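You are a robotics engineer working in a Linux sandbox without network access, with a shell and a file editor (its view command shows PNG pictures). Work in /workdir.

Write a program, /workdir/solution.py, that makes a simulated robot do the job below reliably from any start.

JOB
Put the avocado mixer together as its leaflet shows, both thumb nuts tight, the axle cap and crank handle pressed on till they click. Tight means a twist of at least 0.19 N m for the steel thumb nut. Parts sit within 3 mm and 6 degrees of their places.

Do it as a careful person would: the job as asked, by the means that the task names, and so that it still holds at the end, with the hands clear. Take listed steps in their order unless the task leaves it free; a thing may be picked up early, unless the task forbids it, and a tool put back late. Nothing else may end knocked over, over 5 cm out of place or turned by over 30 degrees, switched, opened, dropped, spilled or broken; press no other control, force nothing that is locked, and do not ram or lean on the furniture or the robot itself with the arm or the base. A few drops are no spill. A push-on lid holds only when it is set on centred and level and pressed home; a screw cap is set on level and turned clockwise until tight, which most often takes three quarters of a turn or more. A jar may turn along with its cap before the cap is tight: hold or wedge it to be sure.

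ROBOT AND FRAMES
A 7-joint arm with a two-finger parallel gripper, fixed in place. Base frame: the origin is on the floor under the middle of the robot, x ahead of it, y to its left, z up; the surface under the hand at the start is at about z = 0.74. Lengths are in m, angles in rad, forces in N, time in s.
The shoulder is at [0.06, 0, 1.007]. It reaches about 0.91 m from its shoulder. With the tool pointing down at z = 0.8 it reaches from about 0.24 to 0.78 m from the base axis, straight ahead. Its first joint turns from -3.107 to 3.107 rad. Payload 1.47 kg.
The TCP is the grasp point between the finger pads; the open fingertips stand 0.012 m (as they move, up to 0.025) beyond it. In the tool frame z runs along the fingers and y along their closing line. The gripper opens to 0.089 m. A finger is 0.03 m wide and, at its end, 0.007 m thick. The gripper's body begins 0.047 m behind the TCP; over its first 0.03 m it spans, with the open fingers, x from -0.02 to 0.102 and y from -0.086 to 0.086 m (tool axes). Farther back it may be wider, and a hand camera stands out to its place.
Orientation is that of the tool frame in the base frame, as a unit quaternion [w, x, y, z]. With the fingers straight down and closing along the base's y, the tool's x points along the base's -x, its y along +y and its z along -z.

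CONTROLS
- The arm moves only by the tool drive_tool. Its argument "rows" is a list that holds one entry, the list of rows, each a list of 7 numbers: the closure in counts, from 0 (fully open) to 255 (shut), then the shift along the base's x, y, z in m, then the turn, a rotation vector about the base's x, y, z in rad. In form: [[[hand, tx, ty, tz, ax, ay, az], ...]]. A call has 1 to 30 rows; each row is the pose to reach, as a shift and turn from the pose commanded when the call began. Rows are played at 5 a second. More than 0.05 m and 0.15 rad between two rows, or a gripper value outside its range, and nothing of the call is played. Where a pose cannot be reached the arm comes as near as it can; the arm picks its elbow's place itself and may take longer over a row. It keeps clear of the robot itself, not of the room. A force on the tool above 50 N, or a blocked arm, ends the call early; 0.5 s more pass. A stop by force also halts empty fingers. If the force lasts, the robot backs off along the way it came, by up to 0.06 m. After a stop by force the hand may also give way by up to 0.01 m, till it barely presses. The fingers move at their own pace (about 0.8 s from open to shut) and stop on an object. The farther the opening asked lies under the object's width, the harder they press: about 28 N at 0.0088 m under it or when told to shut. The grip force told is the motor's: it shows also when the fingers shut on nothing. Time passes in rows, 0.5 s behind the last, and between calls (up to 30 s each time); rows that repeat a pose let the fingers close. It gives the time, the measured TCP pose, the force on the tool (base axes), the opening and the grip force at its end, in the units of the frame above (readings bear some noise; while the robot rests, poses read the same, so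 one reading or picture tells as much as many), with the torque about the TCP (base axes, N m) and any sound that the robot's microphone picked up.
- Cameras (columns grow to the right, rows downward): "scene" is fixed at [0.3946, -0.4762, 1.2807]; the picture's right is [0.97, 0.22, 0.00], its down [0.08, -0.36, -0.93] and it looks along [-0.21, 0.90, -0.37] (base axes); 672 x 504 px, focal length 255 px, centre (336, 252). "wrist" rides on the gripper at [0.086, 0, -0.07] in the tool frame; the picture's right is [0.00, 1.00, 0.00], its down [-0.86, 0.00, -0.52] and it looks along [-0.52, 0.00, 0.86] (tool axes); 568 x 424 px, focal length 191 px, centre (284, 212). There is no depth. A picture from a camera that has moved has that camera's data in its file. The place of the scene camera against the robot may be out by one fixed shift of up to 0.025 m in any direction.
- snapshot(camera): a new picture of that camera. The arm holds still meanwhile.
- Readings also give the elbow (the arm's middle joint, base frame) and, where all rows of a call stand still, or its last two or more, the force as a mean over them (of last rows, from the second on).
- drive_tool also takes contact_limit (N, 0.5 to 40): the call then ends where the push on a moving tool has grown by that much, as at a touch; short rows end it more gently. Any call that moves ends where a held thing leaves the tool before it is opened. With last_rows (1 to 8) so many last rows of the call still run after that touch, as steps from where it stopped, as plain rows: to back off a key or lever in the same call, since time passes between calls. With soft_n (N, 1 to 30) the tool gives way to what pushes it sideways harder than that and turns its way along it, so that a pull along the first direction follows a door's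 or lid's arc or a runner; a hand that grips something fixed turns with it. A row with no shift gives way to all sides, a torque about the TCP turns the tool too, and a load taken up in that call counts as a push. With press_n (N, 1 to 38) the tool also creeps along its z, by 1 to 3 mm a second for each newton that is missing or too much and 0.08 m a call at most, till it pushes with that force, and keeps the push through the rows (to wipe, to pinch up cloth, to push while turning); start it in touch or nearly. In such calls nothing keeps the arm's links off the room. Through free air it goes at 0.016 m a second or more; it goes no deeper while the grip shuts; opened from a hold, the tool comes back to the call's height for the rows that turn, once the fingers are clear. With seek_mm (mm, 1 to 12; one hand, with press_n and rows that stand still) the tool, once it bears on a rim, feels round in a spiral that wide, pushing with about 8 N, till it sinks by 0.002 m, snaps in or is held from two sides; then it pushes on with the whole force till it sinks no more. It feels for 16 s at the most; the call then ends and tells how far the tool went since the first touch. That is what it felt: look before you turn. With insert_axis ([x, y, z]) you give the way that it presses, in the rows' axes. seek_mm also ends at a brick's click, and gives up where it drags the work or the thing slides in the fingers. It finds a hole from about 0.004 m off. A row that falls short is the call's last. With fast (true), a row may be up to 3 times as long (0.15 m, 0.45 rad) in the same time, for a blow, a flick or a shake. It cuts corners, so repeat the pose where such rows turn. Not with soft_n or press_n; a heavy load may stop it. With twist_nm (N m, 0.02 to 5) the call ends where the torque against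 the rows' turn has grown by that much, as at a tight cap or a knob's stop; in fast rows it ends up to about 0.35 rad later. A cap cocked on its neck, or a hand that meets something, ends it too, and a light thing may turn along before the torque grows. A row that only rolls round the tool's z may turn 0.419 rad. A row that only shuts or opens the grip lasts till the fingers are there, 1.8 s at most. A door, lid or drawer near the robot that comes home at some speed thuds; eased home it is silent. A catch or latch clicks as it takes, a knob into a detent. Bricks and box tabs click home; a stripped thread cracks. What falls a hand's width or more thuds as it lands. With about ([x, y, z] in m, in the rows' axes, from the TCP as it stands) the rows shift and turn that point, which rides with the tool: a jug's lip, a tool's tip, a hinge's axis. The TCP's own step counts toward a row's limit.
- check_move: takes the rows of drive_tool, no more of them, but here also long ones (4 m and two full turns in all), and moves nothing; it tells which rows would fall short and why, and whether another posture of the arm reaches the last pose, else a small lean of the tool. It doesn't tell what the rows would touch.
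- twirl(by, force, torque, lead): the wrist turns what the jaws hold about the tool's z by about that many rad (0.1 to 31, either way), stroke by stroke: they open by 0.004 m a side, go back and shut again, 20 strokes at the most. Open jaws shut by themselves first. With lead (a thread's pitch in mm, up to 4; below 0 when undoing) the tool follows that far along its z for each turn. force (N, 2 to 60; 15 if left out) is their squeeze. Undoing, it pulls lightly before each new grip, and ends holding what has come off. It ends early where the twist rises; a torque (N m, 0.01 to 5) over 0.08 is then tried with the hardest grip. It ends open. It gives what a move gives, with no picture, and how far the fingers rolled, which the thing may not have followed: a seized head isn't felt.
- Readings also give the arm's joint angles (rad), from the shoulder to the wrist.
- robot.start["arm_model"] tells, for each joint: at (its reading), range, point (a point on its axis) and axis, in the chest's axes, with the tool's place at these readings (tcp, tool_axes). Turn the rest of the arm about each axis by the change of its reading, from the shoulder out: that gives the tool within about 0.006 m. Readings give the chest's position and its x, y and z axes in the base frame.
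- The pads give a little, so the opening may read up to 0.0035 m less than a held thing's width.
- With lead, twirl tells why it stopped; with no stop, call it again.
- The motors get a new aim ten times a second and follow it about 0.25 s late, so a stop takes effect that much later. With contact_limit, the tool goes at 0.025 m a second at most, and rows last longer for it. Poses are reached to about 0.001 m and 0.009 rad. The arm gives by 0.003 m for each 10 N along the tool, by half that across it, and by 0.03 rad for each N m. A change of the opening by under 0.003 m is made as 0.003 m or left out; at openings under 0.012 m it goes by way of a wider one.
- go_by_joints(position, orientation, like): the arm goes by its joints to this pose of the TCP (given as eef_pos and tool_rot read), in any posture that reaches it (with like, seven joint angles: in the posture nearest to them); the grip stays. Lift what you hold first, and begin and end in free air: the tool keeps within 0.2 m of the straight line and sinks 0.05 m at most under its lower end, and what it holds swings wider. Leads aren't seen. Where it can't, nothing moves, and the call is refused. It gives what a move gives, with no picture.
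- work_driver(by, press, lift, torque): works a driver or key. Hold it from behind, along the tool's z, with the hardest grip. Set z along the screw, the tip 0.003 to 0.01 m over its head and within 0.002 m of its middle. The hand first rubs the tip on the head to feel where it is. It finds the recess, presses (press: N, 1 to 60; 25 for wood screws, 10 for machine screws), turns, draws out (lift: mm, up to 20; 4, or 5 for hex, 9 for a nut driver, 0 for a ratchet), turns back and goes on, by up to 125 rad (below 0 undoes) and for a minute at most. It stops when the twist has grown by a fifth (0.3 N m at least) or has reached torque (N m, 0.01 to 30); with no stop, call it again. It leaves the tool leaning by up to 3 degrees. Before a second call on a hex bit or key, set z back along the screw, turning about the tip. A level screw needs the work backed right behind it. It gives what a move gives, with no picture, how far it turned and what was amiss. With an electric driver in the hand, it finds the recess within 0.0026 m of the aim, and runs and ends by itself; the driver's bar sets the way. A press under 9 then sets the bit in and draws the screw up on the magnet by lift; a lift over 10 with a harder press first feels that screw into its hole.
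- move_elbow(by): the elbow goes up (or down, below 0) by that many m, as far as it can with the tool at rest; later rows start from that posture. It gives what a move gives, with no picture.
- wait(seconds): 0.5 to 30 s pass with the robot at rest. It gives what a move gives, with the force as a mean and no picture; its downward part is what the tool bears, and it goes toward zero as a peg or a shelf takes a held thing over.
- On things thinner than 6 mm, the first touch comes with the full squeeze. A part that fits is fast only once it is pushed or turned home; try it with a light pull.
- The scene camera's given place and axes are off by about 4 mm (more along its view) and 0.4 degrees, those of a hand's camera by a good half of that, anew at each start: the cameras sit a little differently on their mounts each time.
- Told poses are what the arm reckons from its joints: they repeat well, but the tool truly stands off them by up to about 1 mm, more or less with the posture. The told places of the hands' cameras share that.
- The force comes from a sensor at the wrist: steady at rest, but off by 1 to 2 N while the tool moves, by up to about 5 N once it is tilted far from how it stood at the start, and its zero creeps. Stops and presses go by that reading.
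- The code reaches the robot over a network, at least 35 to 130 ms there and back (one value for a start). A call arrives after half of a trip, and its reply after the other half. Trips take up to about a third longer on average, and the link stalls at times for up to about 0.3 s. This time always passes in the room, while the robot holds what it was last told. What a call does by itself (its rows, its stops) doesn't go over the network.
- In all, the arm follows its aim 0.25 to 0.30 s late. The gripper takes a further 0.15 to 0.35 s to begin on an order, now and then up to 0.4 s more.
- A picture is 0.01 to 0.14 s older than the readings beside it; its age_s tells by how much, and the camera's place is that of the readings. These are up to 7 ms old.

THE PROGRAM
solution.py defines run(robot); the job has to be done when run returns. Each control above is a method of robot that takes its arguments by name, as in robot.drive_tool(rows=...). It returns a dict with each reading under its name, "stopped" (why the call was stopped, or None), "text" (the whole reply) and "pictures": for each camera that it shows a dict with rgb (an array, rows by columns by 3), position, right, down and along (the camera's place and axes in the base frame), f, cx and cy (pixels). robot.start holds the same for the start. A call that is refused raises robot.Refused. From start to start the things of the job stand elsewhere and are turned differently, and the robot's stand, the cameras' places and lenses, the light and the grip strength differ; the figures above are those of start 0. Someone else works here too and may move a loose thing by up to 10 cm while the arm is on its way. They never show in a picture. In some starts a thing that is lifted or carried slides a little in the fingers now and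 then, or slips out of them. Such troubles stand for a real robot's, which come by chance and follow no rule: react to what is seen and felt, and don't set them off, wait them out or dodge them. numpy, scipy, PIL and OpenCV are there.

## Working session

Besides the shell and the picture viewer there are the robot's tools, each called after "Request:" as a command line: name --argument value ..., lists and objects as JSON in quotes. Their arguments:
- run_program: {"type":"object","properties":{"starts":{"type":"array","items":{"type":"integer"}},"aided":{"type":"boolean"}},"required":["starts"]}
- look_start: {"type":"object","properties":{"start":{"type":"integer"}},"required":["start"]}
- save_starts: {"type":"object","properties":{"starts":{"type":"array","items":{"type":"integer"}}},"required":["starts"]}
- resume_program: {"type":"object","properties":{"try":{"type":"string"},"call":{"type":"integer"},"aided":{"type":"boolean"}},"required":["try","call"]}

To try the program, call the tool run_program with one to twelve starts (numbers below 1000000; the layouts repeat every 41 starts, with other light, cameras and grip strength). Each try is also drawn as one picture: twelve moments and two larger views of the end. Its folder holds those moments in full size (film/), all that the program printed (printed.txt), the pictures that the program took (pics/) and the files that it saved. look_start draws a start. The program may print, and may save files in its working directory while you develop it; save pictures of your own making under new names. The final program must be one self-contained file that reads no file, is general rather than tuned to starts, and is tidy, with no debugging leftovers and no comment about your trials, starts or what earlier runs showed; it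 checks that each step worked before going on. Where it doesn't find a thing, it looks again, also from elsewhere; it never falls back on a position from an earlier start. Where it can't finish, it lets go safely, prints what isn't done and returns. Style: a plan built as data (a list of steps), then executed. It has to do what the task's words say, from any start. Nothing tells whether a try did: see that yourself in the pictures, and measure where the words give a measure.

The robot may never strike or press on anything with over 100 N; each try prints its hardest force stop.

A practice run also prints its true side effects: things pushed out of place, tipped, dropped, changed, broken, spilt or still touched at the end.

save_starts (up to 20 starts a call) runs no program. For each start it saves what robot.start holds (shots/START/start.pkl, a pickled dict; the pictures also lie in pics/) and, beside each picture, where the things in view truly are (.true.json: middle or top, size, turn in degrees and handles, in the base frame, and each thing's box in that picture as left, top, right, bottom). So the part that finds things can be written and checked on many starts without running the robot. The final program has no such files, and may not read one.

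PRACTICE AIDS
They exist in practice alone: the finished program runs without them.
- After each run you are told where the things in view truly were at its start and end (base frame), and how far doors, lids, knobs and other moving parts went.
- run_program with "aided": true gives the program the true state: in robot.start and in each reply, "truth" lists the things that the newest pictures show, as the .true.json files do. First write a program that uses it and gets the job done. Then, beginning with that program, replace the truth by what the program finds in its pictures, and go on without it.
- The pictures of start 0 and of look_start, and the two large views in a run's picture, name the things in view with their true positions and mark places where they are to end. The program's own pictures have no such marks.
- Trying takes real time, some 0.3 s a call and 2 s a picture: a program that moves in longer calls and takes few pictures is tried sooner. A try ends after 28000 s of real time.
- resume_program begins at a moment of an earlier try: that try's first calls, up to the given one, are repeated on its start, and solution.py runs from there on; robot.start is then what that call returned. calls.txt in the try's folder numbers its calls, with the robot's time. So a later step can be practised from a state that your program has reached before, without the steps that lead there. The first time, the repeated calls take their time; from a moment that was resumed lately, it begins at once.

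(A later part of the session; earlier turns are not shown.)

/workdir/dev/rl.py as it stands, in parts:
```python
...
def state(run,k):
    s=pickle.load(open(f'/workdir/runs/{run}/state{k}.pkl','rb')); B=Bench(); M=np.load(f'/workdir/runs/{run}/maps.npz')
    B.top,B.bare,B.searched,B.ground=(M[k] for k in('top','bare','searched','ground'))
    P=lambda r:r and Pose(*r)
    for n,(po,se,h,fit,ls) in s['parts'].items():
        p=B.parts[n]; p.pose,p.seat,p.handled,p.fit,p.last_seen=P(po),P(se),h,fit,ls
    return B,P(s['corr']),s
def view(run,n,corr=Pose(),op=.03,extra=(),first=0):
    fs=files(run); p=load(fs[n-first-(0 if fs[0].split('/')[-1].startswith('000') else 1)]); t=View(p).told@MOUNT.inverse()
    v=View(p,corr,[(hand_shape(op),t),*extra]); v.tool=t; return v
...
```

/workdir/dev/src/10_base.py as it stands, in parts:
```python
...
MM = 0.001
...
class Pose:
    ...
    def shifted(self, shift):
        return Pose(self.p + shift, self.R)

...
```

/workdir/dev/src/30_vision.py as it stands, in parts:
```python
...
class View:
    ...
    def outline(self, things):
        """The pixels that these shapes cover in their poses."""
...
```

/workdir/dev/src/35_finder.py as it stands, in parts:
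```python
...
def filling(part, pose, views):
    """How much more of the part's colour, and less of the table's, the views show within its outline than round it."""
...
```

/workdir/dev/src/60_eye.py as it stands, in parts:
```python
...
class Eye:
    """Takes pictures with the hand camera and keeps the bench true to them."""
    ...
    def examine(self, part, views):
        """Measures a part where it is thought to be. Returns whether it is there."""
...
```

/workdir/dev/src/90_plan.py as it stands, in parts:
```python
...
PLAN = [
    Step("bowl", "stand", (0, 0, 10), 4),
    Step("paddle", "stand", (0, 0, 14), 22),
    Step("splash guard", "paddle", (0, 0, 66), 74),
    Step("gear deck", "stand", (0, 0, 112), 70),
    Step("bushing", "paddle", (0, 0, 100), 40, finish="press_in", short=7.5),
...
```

```bash
cd /workdir/dev; cat src/25_parts.py src/30_vision.py; cat seatstat.py
```

```text
# ---------------------------------------------------------------- the parts (sizes in mm, origin under the middle)

POST = 100
RACK = 15
LEDGES = (10, RACK, 89, 124, 168)
ALL_ROUND, FLATS = tuple(range(0, 360, 15)), tuple(range(0, 360, 60))
GUIDES = ("paddle", "gear deck", "short axle", "crank axle", "crank arm")
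ON_TABLE = (3, 3, 0.001, 0.001, 0.001, 1.5)
ROUND, HEX, HALF, FULL = 0.0, 60 * DEG, 180 * DEG, 360 * DEG


@dataclass
class Grip:
    """Where the pads meet a part: along a line through the point at, from one z to another, and so far apart.
    closings lists the directions (deg) in which they may close. wall is the slope (deg) of a thin wall that they pinch.
    All this holds in the part's axes, turned by the (roll, pitch) in deg of frame. doubt is the cost of an unsure grip."""
    span: tuple
    width: float
    closings: tuple = ALL_ROUND
    at: tuple = (0, 0)
    wall: float = 0
    frame: tuple = (0, 0)
    doubt: float = 0


@dataclass(eq=False)
class Part:
    """A thing on the table.

    period: the turn after which it looks the same.
    grips: how it is held for fitting; spare: other grips, to set it upright.
    rests: the (roll, pitch) in deg at which it can lie; unless it comes in a holder, it is picked up from the first.
    levels: the heights besides the table's at which it can lie, before it has been handled.
    bulk: the room that it takes, where that is more than its shape shows.
    home: the holder in which it comes, and its place there.
    seat: its place on the stand, once it is there; fast: it was felt to click or to get tight there.
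    fit: how well its edges agreed with the pictures when it was last measured.
    absent: spots where it was looked for in vain; failed: tool poses in which it was grasped in vain."""
    name: str
    colour: str
    shape: Shape
    period: float
    grips: tuple = ()
    rests: tuple = ((0, 0),)
    spare: tuple = ()
    levels: tuple = (10,)
    bulk: Shape = None
    home: tuple = None
    pose: Pose = None
    seat: Pose = None
    handled: bool = False
    fast: bool = False
    fit: float = 0.0
    last_seen: np.ndarray = None
    absent: list = field(default_factory=list)
    failed: list = field(default_factory=list)

    def __post_init__(self):
        self.bulk = self.bulk or self.shape

    @property
    def middle(self):
        return self.pose(self.shape.middle)

    @property
    def top(self):
        return self.pose(self.shape.peak)

    @property
    def ledges(self):
        """The heights above the table at which it may lie now: once handled, it may have fallen on anything."""
        return TABLE + np.array(LEDGES if self.handled else self.levels) * MM


def stand_shape():
    posts = [lathe((7, 14.4), (7, 112), (4, 112), (4, 180), (2.8, 182), x=x, weight=0.5) for x in (-POST, POST)]
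    return Shape(box(-115.3, 115.3, -59.5, 59.5, 0, 14.4) + posts[0] + posts[1], [circle(39.3, 14.4)], 3)


def bar_shape(half_width, height, holes):
    return Shape(box(-114, 114, -half_width, half_width, 0, height), [circle(r, height, x) for x, r in holes], 2)


def bored(blocks, outline, size):
    """A shape with a hole through it along z."""
    return Shape(blocks, [outline(size, 0), outline(size, blocks[-1].high[0, 2] / MM)], 1)


def wheel(r, z0, z1):
    return lathe((r, z0), (r, z1), weight=0.3)


def leaning(*pitches):
    return tuple((0, pitch) for pitch in pitches)


def by_ends(length, width):
    """The grips on the two ends of a round part that lies on its side: straight, or from corner to corner."""
    return [Grip((-4, 8), np.abs(heading(skew * DEG)) @ (length, width, 0), (skew, skew + 180), (length / 2, 0),
                 frame=(0, -90), doubt=3 * bool(skew)) for skew in (0, 30, -30, 60, -60)]


def make_parts():
    sides, ends = (90, 270), (0, 180)
    board = Shape(box(-100, 100, -62, 62, 0, 10), spacing=3)
    pins = [box(x - r, x + r, y - r, y + r, 10, 28)[0]
            for x, y, r in ((58, 33, 3), (-80, -31, 3), (14, -29, 3), (72, -29, 3), (-36, -34, 8), (-32, 27, 3))]
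    bowl = Shape(lathe((39, 0), (56, 38), (58, 76)), [circle(55.1, 76)], 3)
    rim = [Grip((53, 76), 4.5, (angle, angle + 180), 54.3 * heading(angle * DEG)[:2], 3) for angle in ALL_ROUND]
    paddle = Shape(lathe((8.2, 0), (8.2, 58), (4.8, 58), (4.8, 118)) + box(-46, 46, -2.6, 2.6, 46, 50.5)
                   + box(-32, 32, -2.6, 2.6, 1, 5, weight=0.5)
                   + hex_bar(8.66, 118, 137) + hex_bar(8.66, 137, 140, 5.5))
    guard = Shape(lathe((13, 0), (13, 23)), [circle(6.1, 23), circle(6.1, 0), circle(60, 8)])
    deck = bar_shape(22, 12, [(-POST, 4.4), (0, 8.3), (32, 4.2), (64, 4.2), (POST, 4.4)])
    plate = bar_shape(17, 6, [(-POST, 4.4), (32, 4.6), (64, 5.5), (POST, 4.4)])
    bushing = bored(lathe((8, 0), (8, 10), (11, 10), (11, 18)), circle, 5.1)
    short_axle = Shape(lathe((3, 0), (4, 1), (4, 52), (3, 53)), [], 1)
    crank_axle = Shape(lathe((4, 0), (4, 10)) + hex_bar(8.66, 10, 80) + lathe((3, 80), (3, 90), (2.2, 91)), [], 1)
    small = bored(wheel(10.3, 0, 8) + lathe((8, 8), (8, 21)), hexagon, 9.1)
    double = bored(lathe((8, 0), (8, 8)) + wheel(22.3, 8, 16) + wheel(10.3, 16, 26) + lathe((8, 26), (8, 36.5)), circle, 4.1)
    drive = bored(lathe((8, 0), (8, 18)) + wheel(22.3, 18, 26) + lathe((8, 26), (8, 36.5)), hexagon, 9.1)
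    sleeve = bored(lathe((8.5, 0), (8.5, 38)), circle, 5.06)
    nut = bored(lathe((8.9, 0), (8.9, 4.5), (13, 4.5), (13, 13.3)), circle, 4.1)
    crank = Shape(lathe((10, 0), (10, 26)) + box(5, 61.4, -7.4, 7.4, 18.5, 25.3)
                  + lathe((3.9, 25.3), (3.9, 40.5), (2.9, 42), x=52, weight=0.5), [hexagon(9, 26), hexagon(9, 0)], 1)
    handle = Shape(lathe((9.9, 0), (12.8, 34), (8.7, 40)), [circle(4.1, 0)], 1)
    cap = Shape(lathe((9, 0), (9, 12.7), (7.15, 15.4)), [circle(3.1, 0)], 1)
    parts = [
        Part("stand", "green", stand_shape(), HALF, levels=()),
        Part("peg board", "wood", board, HALF, levels=(), bulk=Shape(board.blocks + pins)),
        Part("gear deck", "green", deck, FULL, [Grip((2, 12), 44, sides, (x, 0)) for x in (0, -35, 35)], levels=(RACK,)),
        Part("top plate", "steel", plate, FULL, [Grip((-2, 6), 34, sides, (x, 0)) for x in (0, -35)], levels=(RACK,)),
        Part("bowl", "cream", bowl, ROUND, rim, levels=()),
        Part("splash guard", "green", guard, ROUND, [Grip((10.5, 23), 26)],
             bulk=Shape(guard.blocks + lathe((60, 0), (60, 9)))),
        Part("axle block", "wood", Shape(box(-42, 42, -18, 18, 0, 15), spacing=2), HALF, levels=()),
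        Part("paddle", "steel", paddle, HALF, [Grip((120, 137), 8.66, FLATS)], ((92, 0), (0, 0)),
             home=("peg board", (-32, 27, 10))),
        Part("crank axle", "steel", crank_axle, HEX, [Grip((60, 80), 8.66, FLATS)], leaning(90, 0),
             home=("axle block", (24, 0, 6))),
        Part("short axle", "steel", short_axle, ROUND, [Grip((33, 52), 8)], leaning(90, 0),
             home=("axle block", (-24, 0, 6))),
        Part("double gear", "yellow", double, ROUND, [Grip((27.5, 36.5), 16)], leaning(0, 31, 50, 123, 180),
             [Grip((8, 16), 44.6)]),
        Part("drive gear", "blue", drive, HEX, [Grip((27.5, 36.5), 16)], leaning(0, 30, 53, 143, 180),
             [Grip((18, 26), 44.6)]),
        Part("crank arm", "black", crank, FULL, [Grip((8, 26), 20, sides)],
             ((0, 19), (0, 0), (90, 0), (-90, 0), (180, -17)),
             [Grip((16, 26), 71.4, ends, (25.7, 0)), Grip((-6, 6), 6.8, sides, (28, -21.9), frame=(-90, 0))]),
        Part("handle", "brown", handle, ROUND, [Grip((25, 37), 25.6)], leaning(0, 85, 180), by_ends(40, 23)),
        Part("cap", "red", cap, ROUND, [Grip((2.5, 12.7), 18)], leaning(0, 90, 180), by_ends(15.4, 17)),
        Part("small gear", "red", small, HEX, [Grip((10, 21), 16)], leaning(0, 95, 180),
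             [Grip((0, 8), 20.6), *by_ends(21, 18)]),
        Part("bushing", "yellow", bushing, ROUND, [Grip((11.5, 18), 22)], leaning(0, 85, 180),
             [Grip((10, 18), 22), *by_ends(18, 19)]),
        Part("first sleeve", "black", sleeve, ROUND, [Grip((22, 38), 17)], leaning(0, 90), by_ends(38, 17)),
        Part("second sleeve", "black", sleeve, ROUND, [Grip((22, 38), 17)], leaning(0, 90), by_ends(38, 17)),
        Part("first nut", "steel", nut, ROUND, [Grip((3.5, 13.3), 26)], leaning(0, 90, 180), by_ends(13.3, 23)),
        Part("second nut", "steel", nut, ROUND, [Grip((3.5, 13.3), 26)], leaning(0, 90, 180), by_ends(13.3, 23)),
    ]
    return {part.name: part for part in parts}
# ---------------------------------------------------------------- pictures and fitting

def ramp(values, none, full):
    return np.clip((values - none) / (full - none), 0, 1)


def colour_maps(rgb):
    """How much each pixel looks like each of the colours that matter, with the blue table as the standard."""
    r, g, b = np.log(rgb + 6).transpose(2, 0, 1)
    x, y, light = r - g, b - g, np.maximum(np.maximum(r, g), b)
    bluish = (x - y < -0.28) & (x - y > -0.7) & (y > 0.1) & (b > np.log(80))
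    if bluish.mean() > 0.02:
        x, y = x - np.median(x[bluish]) - 0.2, y - np.median(y[bluish]) + 0.27
    light = light - (np.median(light[bluish]) if bluish.mean() > 0.02 else np.log(160))
    warm = x - y
    green = ramp(x, -0.08, -0.18) * ramp(y, 0.12, 0.03)
    plain = ramp(warm, -0.34, -0.22) * (1 - green)
    maps = {
        "table": ramp(warm, -0.22, -0.32) * ramp(warm, -0.78, -0.66) * ramp(light, -0.85, -0.6) * ramp(y, 0.06, 0.14),
        "green": green,
        "blue": ramp(warm, -0.62, -0.8),
        "yellow": ramp(y, -0.2, -0.4) * ramp(x, -0.15, -0.05) * ramp(x, 0.5, 0.35),
        "red": ramp(x, 0.2, 0.45) * ramp(y, -0.3, -0.1),
        "brown": ramp(x, 0.03, 0.15) * ramp(x, 0.9, 0.6) * ramp(y, -0.45, -0.3) * ramp(light, 0.05, -0.15),
        "black": ramp(light - 1.2 * warm, 0.05, -0.2) * ramp(light, -0.1, -0.25) * ramp(np.abs(warm + 0.27), 0.38, 0.25),
        "steel": plain * ramp(warm, 0.15, 0.06) * ramp(light, -0.7, -0.45),
        "cream": plain * ramp(warm, 0.45, 0.3) * ramp(light, -0.5, -0.25),
        "wood": ramp(warm, -0.02, 0.1) * ramp(warm, 0.75, 0.55) * ramp(light, -0.6, -0.35) * (1 - green),
    }
    return {name: (255 * share).astype(np.uint8) for name, share in maps.items()}


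class View:
    """A picture with its camera's pose (x right, y down, z ahead) and the things that may hide others in it."""

    def __init__(self, picture, correction=Pose(), screens=()):
        self.told = Pose(picture["position"], np.array([picture[key] for key in ("right", "down", "along")]).T)
        self.told.R = Rotation.from_matrix(self.told.R).as_matrix()
        self.pose = self.told @ correction
        self.f = picture["f"]
        self.centre = np.array([picture["cx"], picture["cy"]]) - 0.5
        self.smooth = cv2.GaussianBlur(np.asarray(picture["rgb"])[..., :3].astype(np.float32), (0, 0), 0.6)
        self.colours = colour_maps(self.smooth)
        self.clear = 1 - self.outline(screens)
        self.clear[[0, -1]] = self.clear[:, [0, -1]] = 0

    def pixels(self, points):
        local = (points - self.pose.p) @ self.pose.R
        return self.centre + self.f * local[..., :2] / np.maximum(local[..., 2:], 1e-3)

    def outline(self, things):
        """The pixels that these shapes cover in their poses."""
        mask = np.zeros(self.smooth.shape[:2], np.uint8)
        for shape, pose in things:
            for block in shape.blocks:
                corners = self.pixels(pose(np.vstack([block.low, block.high]))).clip(-2000, 2000)
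                cv2.fillConvexPoly(mask, cv2.convexHull(np.round(16 * corners).astype(np.int32)), 1, shift=4)
        return mask

    def sample(self, pixels, image=None):
        image = self.smooth if image is None else image
        rows = np.asarray(pixels, np.float32).reshape(len(pixels), -1, 2)
        values = cv2.remap(image, rows, None, cv2.INTER_LINEAR, borderMode=cv2.BORDER_REPLICATE)
        return values.reshape(pixels.shape[:-1] + image.shape[2:])

    def open_to(self, points, others=()):
        """Whether each point lies in the picture with nothing known in front of it."""
        seen = self.sample(self.pixels(points), self.clear) > 0
        for shape, pose in others:
            back = pose.inverse()
            seen &= ~shape.hides(back(points), back(self.pose.p), 0.3 * MM)
        return seen

    def edges(self, shape, pose, others=()):
        """A shape's visible edge points (its own frame), their normals in the picture and their weights."""
        points, tangents, weights = shape.edges(pose.inverse()(self.pose.p))
        if not len(points):
            return points, points[:, :2], weights
        world = pose(points)
        steps = self.pixels(world + 0.1 * MM * tangents @ pose.R.T) - self.pixels(world)
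        lengths = np.linalg.norm(steps, axis=1)
        weights = weights * np.minimum(1, lengths * shape.spacing / (0.1 * MM) / 1.5)
        seen = self.open_to(world, others) & (lengths > 1e-3)
        return points[seen], (steps[seen] / lengths[seen, None])[:, ::-1] * (1, -1), weights[seen]

    def contrast(self, pixels, normals):
        """How clearly an edge with these normals passes through these pixels, from 0 to 1."""
        along = normals[..., ::-1] * (1, -1)
        across, lengthwise = (np.linalg.norm(self.sample(pixels + step) - self.sample(pixels - step), axis=-1)
                              for step in (0.8 * normals, 0.8 * along))
        strength = np.maximum(across - lengthwise, 0)
        return strength / (strength + 18)

    def nearest_edges(self, pixels, normals, reach):
        """The distance along each normal to the likeliest edge, and how much it can be trusted."""
        offsets = np.arange(-reach - 1, reach + 1.01, 0.5)
        line = pixels[:, None] + offsets[:, None] * normals[:, None]
        along = 0.8 * (normals[:, ::-1] * (1, -1))[:, None]
        profile = (self.sample(line) + self.sample(line + along) + self.sample(line - along)) / 3
        slope = np.linalg.norm(profile[:, 2:] - profile[:, :-2], axis=-1)
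        before, middle, after = slope[:, :-2], slope[:, 1:-1], slope[:, 2:]
        worth = np.sqrt(middle) * np.exp(-0.5 * (offsets[2:-2] / (0.7 * reach)) ** 2)
        best = np.argmax(np.where((middle >= before) & (middle > after), worth, 0), 1)
        before, middle, after = (row[np.arange(len(best)), best] for row in (before, middle, after))
        peak = (middle >= before) & (middle > after)
        fine = 0.25 * (before - after) / np.minimum(before - 2 * middle + after, -1e-6)
        return offsets[2:-2][best] + fine.clip(-0.25, 0.25), peak * middle ** 2 / (middle ** 2 + 12 ** 2)


def agreement(shape, pose, views, others=(), shifts=None):
    """How well a shape's edges lie on those of the pictures, for the pose or for each shift of it."""
    moves = np.zeros((1, 3)) if shifts is None else shifts
    total, count = np.zeros(len(moves)), 1e-9
    for view in views:
        points, normals, weights = view.edges(shape, pose, others)
        if len(points):
            total += view.contrast(view.pixels(pose(points) + moves[:, None]), normals) @ weights
            count += weights.sum()
    return total[0] / count if shifts is None else total / count


def pulls(view, shape, pose, others, reach):
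    """For each visible edge point: its place, the pixels it gains per metre, the pixels it lacks, and its weight."""
    points, normals, weights = view.edges(shape, pose, others)
    world = pose(points)
    if not len(points):
        return world, world, weights, weights
    pixels = view.pixels(world)
    gaps, trust = view.nearest_edges(pixels, normals, reach)
    rates = np.stack([((view.pixels(world + 1e-5 * e) - pixels) * normals).sum(1) / 1e-5 for e in np.eye(3)], 1)
    return world, rates, gaps, trust * weights


def robust_step(equations, gone, reach):
    """The step that closes the gaps, held back towards the first guess and heedless of strays."""
    rows, gaps, trust = (np.concatenate(column) for column in zip(*equations))
    step = np.zeros(len(gone))
    for _ in range(4):
        weights = trust / (1 + ((gaps - rows @ step) / (0.35 * reach)) ** 2)
        step = np.linalg.solve(rows.T * weights @ rows + np.eye(len(gone)), rows.T @ (weights * gaps) - gone)
    return step


def refine(shape, pose, views, spread, others=(), pivot=None, axes=np.eye(3), reaches=(4, 3, 2, 1.5, 1.5)):
    """Pulls a pose onto the pictures' edges. spread: how far it may shift along (mm) and turn about (deg) the axes."""
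    pivot = shape.middle if pivot is None else pivot
    basis = np.kron(np.eye(2), axes) * spread * np.repeat([MM, DEG], 3)
    gone = np.zeros(6)
    for reach in reaches:
        centre = pose(pivot)
        equations = []
        for view in views:
            world, rates, gaps, trust = pulls(view, shape, pose, others, reach)
            equations.append((np.hstack([rates, np.cross(world - centre, rates)]) @ basis, gaps, trust))
        step = robust_step(equations, gone, reach)
        gone += step
        move = basis @ step
        pose = pose.turned(move[3:], centre).shifted(move[:3])
    return pose


def calibrate(things, views):
    """The camera's offset from its told place, by things whose poses are known roughly.
    things lists (shape, pose, spread), with the spread as in refine."""
    spreads = np.concatenate([np.repeat([2.5 * MM, 0.004], 3)] + [spread * np.repeat([MM, DEG], 3) for *_, spread in things])
    poses, gone = [pose for _, pose, _ in things], np.zeros(len(spreads))
    for reach in (6, 5, 4, 3, 2, 2, 1.5, 1.5):
        equations = []
        for view, (k, (shape, *_)) in itertools.product(views, enumerate(things)):
            world, rates, gaps, trust = pulls(view, shape, poses[k], (), reach)
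            rows = np.zeros((len(world), len(spreads)))
            rows[:, :6] = np.hstack([-rates @ view.pose.R, -np.cross(world - view.pose.p, rates) @ view.pose.R])
            rows[:, 6 * k + 6:6 * k + 12] = np.hstack([rates, np.cross(world - poses[k].p, rates)])
            equations.append((rows * spreads, gaps, trust))
        step = robust_step(equations, gone, reach)
        gone += step
        poses = [pose.turned(move[3:]).shifted(move[:3]) for pose, move in zip(poses, (step * spreads).reshape(-1, 6)[1:])]
        correction = Pose((gone * spreads)[:3], turn((gone * spreads)[3:6]))
        for view in views:
            view.pose = view.told @ correction
    return correction


def grid(reach, step, first=EX, second=EY):
    """Shifts on a square grid within a circle."""
    ticks = np.arange(-int(reach / step), int(reach / step) + 1) * step
    a, b = (part.ravel() for part in np.meshgrid(ticks, ticks))
    inside = np.hypot(a, b) <= reach + 1e-9
    return a[inside, None] * first + b[inside, None] * second


def slide(shape, poses, views, shifts, others=()):
    """The best of these poses under all these shifts."""
    scores = np.array([agreement(shape, pose, views, others, shifts) for pose in poses])
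    i, j = np.unravel_index(np.argmax(scores), scores.shape)
    return poses[i].shifted(shifts[j])
from rl import *
import collections,os
def log(*a): pass
S=collections.defaultdict(lambda:[[],[]])
def inside_share(part,pose,views,others):
    s=np.full(2,1e-9)
    for v in views:
        m=(v.outline([(part.shape,pose)])&v.clear)>0
        s+=v.colours[part.colour][m].sum(),255*m.sum()
    return s[0]/s[1]
for run in sys.argv[1:]:
  for k in range(1,17):
    if not os.path.exists(f'/workdir/runs/{run}/state{k+1}.pkl'): break
    step=PLAN[k]
    for truth,kk in ((1,k+1),(0,k)):
        B,corr,s=state(run,kk); part=B.parts[step.part]
        F=Fitter.__new__(Fitter); F.bench=B; E=Eye.__new__(Eye); E.bench=B
        seat=upright(B.stand.pose(part.seat.p),part.pose.yaw) if truth else F.seat_for(step)[0]
        op=(89.5-.353*s['closure'])*MM
        V=[view(run,n,corr,max(op,0)) for n in (s['pics']-1,s['pics'])]
        ok=E.seated(part,seat,V)
        pose=part.pose or seat; others=nearby(B.screens(part),seat.p)
        off=(pose(part.shape.peak)-seat(part.shape.peak))/MM
        S[step.part][truth].append((part.fit,inside_share(part,pose,V,others),np.hypot(*off[:2]),off[2],pose.tilt/DEG,ok))
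pickle.dump(dict(S),open('/tmp/seat.pkl','wb'))
for n,(f,t) in S.items():
    f,t=np.array(f),np.array(t)
    print(n.ljust(13),'true fit %.2f..%.2f col %.2f..%.2f lat %.1f z %.1f..%.1f tilt %.1f | false fit %s ok %d/%d col of ok %s'%(t[:,0].min(),t[:,0].max(),t[:,1].min(),t[:,1].max(),t[:,2].max(),t[:,3].min(),t[:,3].max(),t[:,4].max(),np.sort(f[:,0])[-3:].round(2),f[:,5].sum(),len(f),np.c_[f[f[:,5]>0,0],f[f[:,5]>0,1]].round(2).tolist()[:4]))
```

```bash
cd /workdir/dev; cat rl.py; ls /workdir/runs | grep -E '^02[45]' | tr '\n' ' '; grep -nE 'STEP|TROUBLE|there\?|not at' /workdir/runs/025_start4/log.txt | head -30; sed -n 1,200p src/70_grasp.py
```

```text
# helpers for looking at a run's pictures: pic(run,n) is the n-th snapshot (p-number in the log)
from tf import *
def files(run): return [f[:-4] for f in sorted(glob.glob(f'/workdir/runs/{run}/pics/*wrist.png'),key=lambda f:int(f.split('/')[-1].split('_')[0]))]
def state(run,k):
    s=pickle.load(open(f'/workdir/runs/{run}/state{k}.pkl','rb')); B=Bench(); M=np.load(f'/workdir/runs/{run}/maps.npz')
    B.top,B.bare,B.searched,B.ground=(M[k] for k in('top','bare','searched','ground'))
    P=lambda r:r and Pose(*r)
    for n,(po,se,h,fit,ls) in s['parts'].items():
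        p=B.parts[n]; p.pose,p.seat,p.handled,p.fit,p.last_seen=P(po),P(se),h,fit,ls
    return B,P(s['corr']),s
def view(run,n,corr=Pose(),op=.03,extra=(),first=0):
    fs=files(run); p=load(fs[n-first-(0 if fs[0].split('/')[-1].startswith('000') else 1)]); t=View(p).told@MOUNT.inverse()
    v=View(p,corr,[(hand_shape(op),t),*extra]); v.tool=t; return v
def room_pic(B,extra=()):
    im=np.zeros(B.top.shape+(3,),np.uint8); im[B.top]=(70,70,70); im[B.bare]=(90,120,200); im[B.ground>TABLE+.001]=(200,120,60); im[B.ground>TABLE+.03]=(255,60,60)
    im[covered(B.bulks())>0]=(60,200,60)
    for r in (.25,.64,.7,.8): cv2.circle(im,WORLD.cells(SHOULDER)[::-1].tolist(),int(r/WORLD.step),(255,255,255),1)
    return im[420:,420:][::-1,::-1]
def shots(run):
    f=open(f'/workdir/runs/{run}/shots.pkl','rb'); out={}
    while True:
        try: p,c,t=pickle.load(f); out[p]=(c,t)
        except EOFError: return out
024_start1 024_start10 024_start11 024_start12 024_start13 024_start2 024_start3 024_start4 024_start6 024_start7 024_start8 024_start9 025_start0 025_start11 025_start13 025_start14 025_start15 025_start16 025_start17 025_start18 025_start19 025_start4 42:   there? 0.58 of 0.58, fit 0.72 [0. 0. 0.]
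48:   there? 0.74 of 0.74, fit 0.75 [0. 0. 0.]
60:   there? 0.14 of 0.28, fit 0.34 [8. 0. 0.]
61:  TROUBLE it has been moved
64:   there? 0.15 of 0.28, fit 0.34 [3.2 4.  0. ]
65:  TROUBLE it has been moved
68:   there? 0.17 of 0.28, fit 0.33 [2.4 4.8 0. ]
69:  TROUBLE it has been moved
72:   there? 0.16 of 0.28, fit 0.35 [4.  3.2 0. ]
73:  TROUBLE it has been moved
76:   there? 0.17 of 0.31, fit 0.34 [-0.8  6.4  0. ]
77:  TROUBLE it has been moved


# ---------------------------------------------------------------- choosing grasps

PAD = 15
HIT = 10
MILD = (0, 8, -8, 16, -16, 24, -24)
STEEP = MILD + (34, -34, 45, -45, 55, -55)
ANY_PITCH = STEEP + tuple(sign * pitch for pitch in (40, 50, 70, 90, 110, 125, 135, 145, 180) for sign in (1, -1))
MOST_LEAN = 58 * DEG


@dataclass
class Grasp:
    """A tool pose in a part's frame, and the middle of the contact there. Grasps of one kind differ only in their direction."""
    grip: Grip
    tool: Pose
    contact: np.ndarray
    kind: tuple

    @property
    def width(self):
        return self.grip.width * MM

    @property
    def opened(self):
        return min(self.width + 12 * MM, FULL_OPENING)

    @property
    def eased(self):
        return max(self.width + 7 * MM, 14 * MM)


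def cheapest(options, surcharge, enough):
    """Of (cost, option) pairs, the (total, result) with the least total. surcharge gives an option's
    further cost and its result; it is called for the cheap ones first, until enough of them were possible."""
    best, possible = (np.inf, None), 0
    for cost, option in sorted(options, key=lambda entry: entry[0]):
        if cost >= best[0] or possible >= enough:
            break
        extra, result = surcharge(option)
        possible += extra < np.inf
        if cost + extra < best[0]:
            best = cost + extra, result
    return best


def pad_places(grip, pitch):
    """Ways to lay the pads on a grip's line at that pitch: (cost, z at which the line meets the pads' end,
    place along that end, z of the contact's middle)."""
    low, high = grip.span
    way = np.sign(np.cos(pitch))
    drift = way * np.sin(pitch)
    for depth, along in itertools.product((0, 1.5, 4, 8, -4), (0, 7, -7, 13, -13)):
        first, last = max(0, -depth), min((PAD - np.sign(drift) * along) / max(abs(drift), 1e-9), high - low - depth)
        middle = (first + last) / 2
        aside = abs(along + drift * middle)
        if last - first >= 4 and aside < 11.5 and (depth >= 0 or not grip.wall):
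            z = low + depth if way > 0 else high - depth
            yield 5 / (last - first) - 5 / (high - low) + (aside / PAD) ** 2 + 0.03 * abs(depth), z, along, z + way * middle


def grasps(part, grips, pitches):
    """(cost, grasp) for the ways to take a part with the fingers closing about level."""
    for grip, pitch in itertools.product(grips, np.array(pitches) * DEG):
        frame, places = Pose(R=lying(*grip.frame)), list(pad_places(grip, pitch))
        up = (part.pose @ frame).R[2]
        level = bearing(up) + 90 * DEG if grip.closings == ALL_ROUND and np.hypot(*up[:2]) > 0.05 else 0
        for closing in np.array(grip.closings) * DEG + level:
            tool = pointing_down(np.zeros(3), closing + 90 * DEG, pitch).turned(grip.wall * DEG * unit(np.cross(UP, [*grip.at, 0])))
            skew = abs(tool.R[:, 1] @ up)
            if skew < np.sin(32 * DEG) and tool.axis @ up < -np.cos(MOST_LEAN):
                for cost, z, along, middle in places:
                    tip = np.array([along * MM, 0, fingertip(grip.width * MM)])
                    pose = frame @ tool.shifted(np.array([*grip.at, z]) * MM - tool.R @ tip)
                    kind = tuple(np.round(pose.inverse()([UP, -UP]).ravel(), 4))
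                    cost += min(abs(pitch) / (12 * DEG), 3) + 2 * (tool.axis @ up + 1) + grip.doubt
                    cost += 0 if grip.wall else 10 * skew + abs(grip.at[0]) / 20
                    yield cost, Grasp(grip, pose, frame(np.array([*grip.at, middle]) * MM), kind)


def fingers_pass(part, grasp):
    """Whether the fingers get straight down to a grasp without meeting the part itself."""
    if grasp.grip.wall:
        return True
    fingers = grasp.tool(finger_skin(grasp.opened))
    points = np.vstack([grasp.tool(finger_skin(grasp.width + 4 * MM))] + [fingers + part.pose.R[2] * h * MM for h in (5, 11, 18, 26, 35)])
    points = points[np.linalg.norm(points - part.shape.middle, axis=1) < part.shape.size + 2 * MM]
    return not len(points) or part.shape.distance(points).min() > 0.9 * MM


def awkwardness(tool, skin, relief, lift):
    """What speaks against a tool pose from which the hand has to rise by lift; infinite if it is ruled out."""
    if not (reachable(tool) and reachable(tool.shifted(UP * lift))):
        return np.inf
    crowding = relief.crowding(np.vstack([tool(skin), forearm_skin(tool)]) - UP * MM)
    strain = float(ramp(stretch(tool.shifted(UP * lift)), ARM_REACH - 0.02, ARM_REACH) + 2 * ramp(standoff(tool), 0.24, ARM_NEAR)
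                   + 2 * ramp(abs(wrist_turn(tool)), 2.0, WRIST_RANGE))
    return crowding + strain + 0.1 * abs(wrist_turn(tool)) if crowding < HIT else np.inf


class Planner:
    """Finds a grasp that suits a part both where it lies and where it is to go."""

    def __init__(self, bench):
        self.bench = bench

    def plan(self, part, grips, pitches, places, lift, any_turn):
        """The cost and the best (grasp, tool pose at the destination), or None. places(grasp) lists (cost, tool pose) there.
        any_turn: it doesn't matter how the part is turned about its axis there."""
        relief, known = self.bench.relief(part), {}

        def surcharge(grasp):
            tool = part.pose @ grasp.tool
            if not reachable(tool) or (any_turn and known.get(grasp.kind, (0,))[0] == np.inf):
                return np.inf, None
            cost = awkwardness(tool, hand_skin(grasp.width, grasp.opened), relief, 0.035)
            if cost == np.inf or not fingers_pass(part, grasp):
                return np.inf, None
            cost += sum(3 for failed in part.failed if tool.angle_to(failed) < 25 * DEG)
            if not (any_turn and grasp.kind in known):
                skin = hand_skin(grasp.width, grasp.eased)
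                known[grasp.kind] = cheapest(places(grasp), lambda there: (awkwardness(there, skin, relief, lift), there), 30)
            return cost + known[grasp.kind][0], (grasp, known[grasp.kind][1])

        best = cheapest(grasps(part, grips, pitches), surcharge, 60)
        log("   plan", part.name, len(pitches), "%.1f" % best[0], *(["pitch %.0f" % (np.arctan2(best[1][0].tool.R[2, 0], -best[1][0].tool.R[2, 2]) / DEG), best[1][0].grip.width, (best[1][0].contact / MM).round(1), "roll %.0f %.0f" % (wrist_turn(part.pose @ best[1][0].tool) / DEG, wrist_turn(best[1][1]) / DEG)] if best[1] else []))  #D
        return best

    def to_seat(self, part, seat, entry, pitches):
        """A plan to bring a part straight down on its seat, turned any way that its symmetry allows."""
        relief, skin = self.bench.relief(part), seat(part.bulk.skin)
        inward = -heading(azimuth(seat.p))
        lift = max(entry, *(relief.depth(relief.exact, skin + inward * gap) for gap in (0.02, 0.04, 0.06))) + 10 * MM
        seats = [seat @ upright(np.zeros(3), yaw) for yaw in np.arange(0, FULL - 0.01, part.period or 15 * DEG)]
        return self.plan(part, part.grips, pitches, lambda grasp: [(0, turned @ grasp.tool) for turned in seats], lift, not part.period)[1]

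    def free_spots(self, part, near):
        """Bare spots within easy reach, in various turns, on which a part can be set down: (cost, further cost
        of taking it up again aslant if it lies with its top along the spot's x, pose of the spot)."""
        room, places, relief = self.bench.room(part), WORLD.places(), self.bench.relief(part)
        spare = room - np.linalg.norm((part.bulk.corners - part.bulk.middle)[:, :2], axis=1).max()
        reach = np.linalg.norm((places - SHOULDER)[..., :2], axis=-1)
        cost = 3 * np.linalg.norm(places - flat(near), axis=-1) + 2 * ramp(spare, 0.06, 0.005) + 2 * ramp(reach, 0.6, 0.68)
        cost += 3 * self.bench.behind_stand(places)
        cost[(spare < 5 * MM) | (reach < 0.36) | (reach > 0.68)] = np.inf
        aslant, skin, spots = pointing_down((0.02, 0, 0.03), HALF, 54 * DEG), hand_skin(40 * MM), []
        while len(spots) < 7 * 12 and cost.min() < np.inf:
            cell = np.unravel_index(np.argmin(cost), cost.shape)
            for yaw in np.arange(12) * 30 * DEG:
                spot = upright(at_height(places[cell], TABLE), yaw)
                spots.append((float(cost[cell]), min(awkwardness(spot @ aslant, skin, relief, 0.035), 20), spot))
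            cost[WORLD.around(places[cell], 0.06)] = np.inf
        return spots

    @staticmethod
    def rests_on(part, grasp, spots, rest):
        """(cost, tool pose) for setting a grasped part on these spots in that way of lying, from a little height if need be."""
        turns = [turn(grasp.tool.R[:, 1] * sign * rest[1] * DEG) for sign in (1, -1)]
        if part.period > HEX or any(grasp.grip.frame):
            turns = [lying(*rest)]
        pose = Pose(R=min(turns, key=lambda rotation: rotation[2] @ grasp.tool.axis))
        standing = pose.tilt < 25 * DEG
        pose = pose.turned(UP * (0 if standing else -bearing(pose.axis)))
        tool = pose.shifted(-at_height(pose(part.shape.middle), pose(part.shape.corners)[:, 2].min())) @ grasp.tool
        drop = max(0, 1.5 * MM - tool(hand_skin(grasp.width, grasp.opened))[:, 2].min())
        if drop > (7 if standing else 13) * MM or tool.axis[2] > -np.cos(MOST_LEAN) or abs(tool.R[2, 1]) > 0.35:
            return []
        return [(cost + 0.5 * drop / MM + (0 if standing else again), spot @ tool.shifted(UP * drop)) for cost, again, spot in spots]

    def to_table(self, part, limit):
        """A plan to set a part down within easy reach, as upright as one move under that cost can make it."""
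        spots, options = self.free_spots(part, part.middle), []
        for rest in sorted(part.rests, key=lambda angles: np.hypot(*angles)):
            options.append(self.plan(part, [*part.grips, *part.spare], ANY_PITCH,
                                     lambda grasp: self.rests_on(part, grasp, spots, rest), 0.04, part.period <= HEX))
            if options[-1][0] < limit:
                break
        return min(options, key=lambda option: option[0])[1]

    def out_of_hand(self, part, grasp, near):
        """A tool pose in which the part in the fingers can be set down, or None."""
        relief, skin, spots = self.bench.relief(), hand_skin(grasp.width, grasp.opened), self.free_spots(part, near)
        places = [(cost + np.hypot(*rest) / 20, tool) for rest in part.rests for cost, tool in self.rests_on(part, grasp, spots, rest)]
        return cheapest(places, lambda tool: (awkwardness(tool, skin, relief, 0.04), tool), 30)[1]

    def to_press(self, point, opening):
        """A tool pose with the fingertips on a point, or None."""
        relief, skin, options = self.bench.relief(), hand_skin(opening), []
        for roll, pitch in itertools.product(range(-120, 121, 15), (0, 10, 20, 30)):
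            tool = pointing_down(np.zeros(3), azimuth(point) + roll * DEG, pitch * DEG)
            options.append((pitch / 4, tool.shifted(point - tool((-PAD * MM if pitch else 0, 0, fingertip(opening))))))
        return cheapest(options, lambda tool: (awkwardness(tool.shifted(UP * 3 * MM), skin, relief, 0.03), tool), 40)[1]

    def to_screw(self, nut):
        """The first tool pose and the angle of the longest clockwise stroke that there is room for, or None."""
        relief, grip, strokes = self.bench.relief(nut), nut.grips[0], []
        skin, seat = hand_skin(grip.width * MM, (grip.width + 7) * MM), self.bench.stand.pose(nut.seat.p)
        for pitch in (0, 10, 20, 28, 36):
            tool = pointing_down(np.zeros(3), 0, pitch * DEG)
```

```bash
cd /workdir/dev; cat > homestat.py <<'EOF'
from rl import *
import collections,os
def share(part,pose,views):
    s=np.full(2,1e-9)
    for v in views:
        m=(v.outline([(part.shape,pose)])&v.clear)>0
        s+=v.colours[part.colour][m].sum(),255*m.sum()
    return s[0]/s[1]
S=collections.defaultdict(list)
for run in sys.argv[1:]:
  for k in (1,5,6):
    if not os.path.exists(f'/workdir/runs/{run}/state{k}.pkl'): break
    B,corr,s=state(run,k); part=B.parts[PLAN[k].part]; E=Eye.__new__(Eye); E.bench=B
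    if not part.pose: continue
    op=(89.5-.353*s['closure'])*MM
    try: V=[view(run,n,corr,max(op,0)) for n in (s['pics']+1,s['pics']+2)]
    except Exception: continue
    p0=part.pose; E.examine(part,V); a=(part.fit,share(part,part.pose,V),filling(part,part.pose,V))
    part.pose=p0.shifted(np.array([.03,.03,0])); E.examine(part,V); b=(part.fit,share(part,part.pose,V),filling(part,part.pose,V))
    S[part.name].append((run[1:3]+'_'+run[9:],np.round(a,2).tolist(),np.round(b,2).tolist()))
for n,r in S.items():
    print('RES',n)
    for x in r: print('RES  ',*x)
EOF
python homestat.py 025_start0 025_start11 025_start13 025_start14 025_start15 025_start17 025_start18 025_start19 025_start4 024_start1 024_start3 024_start6 024_start7 024_start8 024_start9 2>&1 | grep -E '^RES|Error' | cut -c4-
```

```text
 paddle
   25_0 [0.67, 0.89, 0.51] [0.24, 0.09, 0.11]
   25_11 [0.67, 0.88, 0.54] [0.25, 0.09, 0.14]
   25_13 [0.64, 0.86, 0.53] [0.22, 0.08, 0.13]
   25_14 [0.68, 0.9, 0.51] [0.27, 0.14, 0.17]
   25_15 [0.68, 0.83, 0.53] [0.3, 0.1, 0.16]
   25_17 [0.65, 0.88, 0.53] [0.23, 0.08, 0.14]
   25_19 [0.67, 0.89, 0.53] [0.24, 0.09, 0.12]
   25_4 [0.34, 0.69, 0.22] [0.12, 0.05, 0.0]
   24_1 [0.6, 0.91, 0.53] [0.34, 0.17, 0.16]
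   24_3 [0.55, 0.87, 0.43] [0.24, 0.12, 0.0]
   24_6 [0.63, 0.96, 0.51] [0.23, 0.11, 0.14]
   24_7 [0.6, 0.8, 0.52] [0.24, 0.08, 0.15]
   24_8 [0.69, 0.86, 0.53] [0.26, 0.07, 0.14]
   24_9 [0.59, 0.82, 0.51] [0.24, 0.09, 0.08]
 short axle
   25_0 [0.6, 0.56, 0.43] [0.06, 0.01, 0.0]
   25_11 [0.53, 0.6, 0.47] [0.09, 0.04, 0.08]
   25_13 [0.61, 0.55, 0.44] [0.06, 0.03, 0.0]
   25_14 [0.65, 0.57, 0.45] [0.05, 0.0, 0.0]
   25_15 [0.55, 0.63, 0.47] [0.07, 0.06, 0.0]
   25_17 [0.56, 0.57, 0.38] [0.08, 0.06, 0.0]
   25_19 [0.7, 0.58, 0.44] [0.08, 0.05, 0.0]
   24_1 [0.63, 0.48, 0.39] [0.03, 0.0, 0.0]
   24_3 [0.63, 0.62, 0.44] [0.07, 0.03, 0.0]
   24_6 [0.59, 0.5, 0.39] [0.18, 0.0, 0.0]
   24_7 [0.6, 0.42, 0.41] [0.13, 0.05, 0.0]
   24_8 [0.66, 0.54, 0.44] [0.04, 0.0, 0.0]
   24_9 [0.48, 0.52, 0.45] [0.06, 0.04, 0.07]
 crank axle
   25_0 [0.49, 0.66, 0.5] [0.07, 0.03, 0.0]
   25_11 [0.47, 0.59, 0.48] [0.08, 0.04, 0.05]
   25_13 [0.55, 0.62, 0.44] [0.04, 0.0, 0.0]
   25_14 [0.49, 0.63, 0.51] [0.12, 0.09, 0.06]
   25_15 [0.48, 0.67, 0.5] [0.07, 0.04, 0.0]
   25_17 [0.6, 0.7, 0.38] [0.05, 0.0, 0.0]
   25_19 [0.5, 0.68, 0.54] [0.1, 0.07, 0.0]
   24_1 [0.49, 0.63, 0.5] [0.06, 0.04, 0.0]
   24_3 [0.49, 0.66, 0.49] [0.07, 0.03, 0.03]
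   24_6 [0.48, 0.72, 0.48] [0.13, 0.06, 0.0]
   24_7 [0.52, 0.53, 0.49] [0.14, 0.06, 0.05]
   24_8 [0.45, 0.67, 0.54] [0.14, 0.07, 0.06]
   24_9 [0.44, 0.59, 0.52] [0.11, 0.06, 0.1]
```

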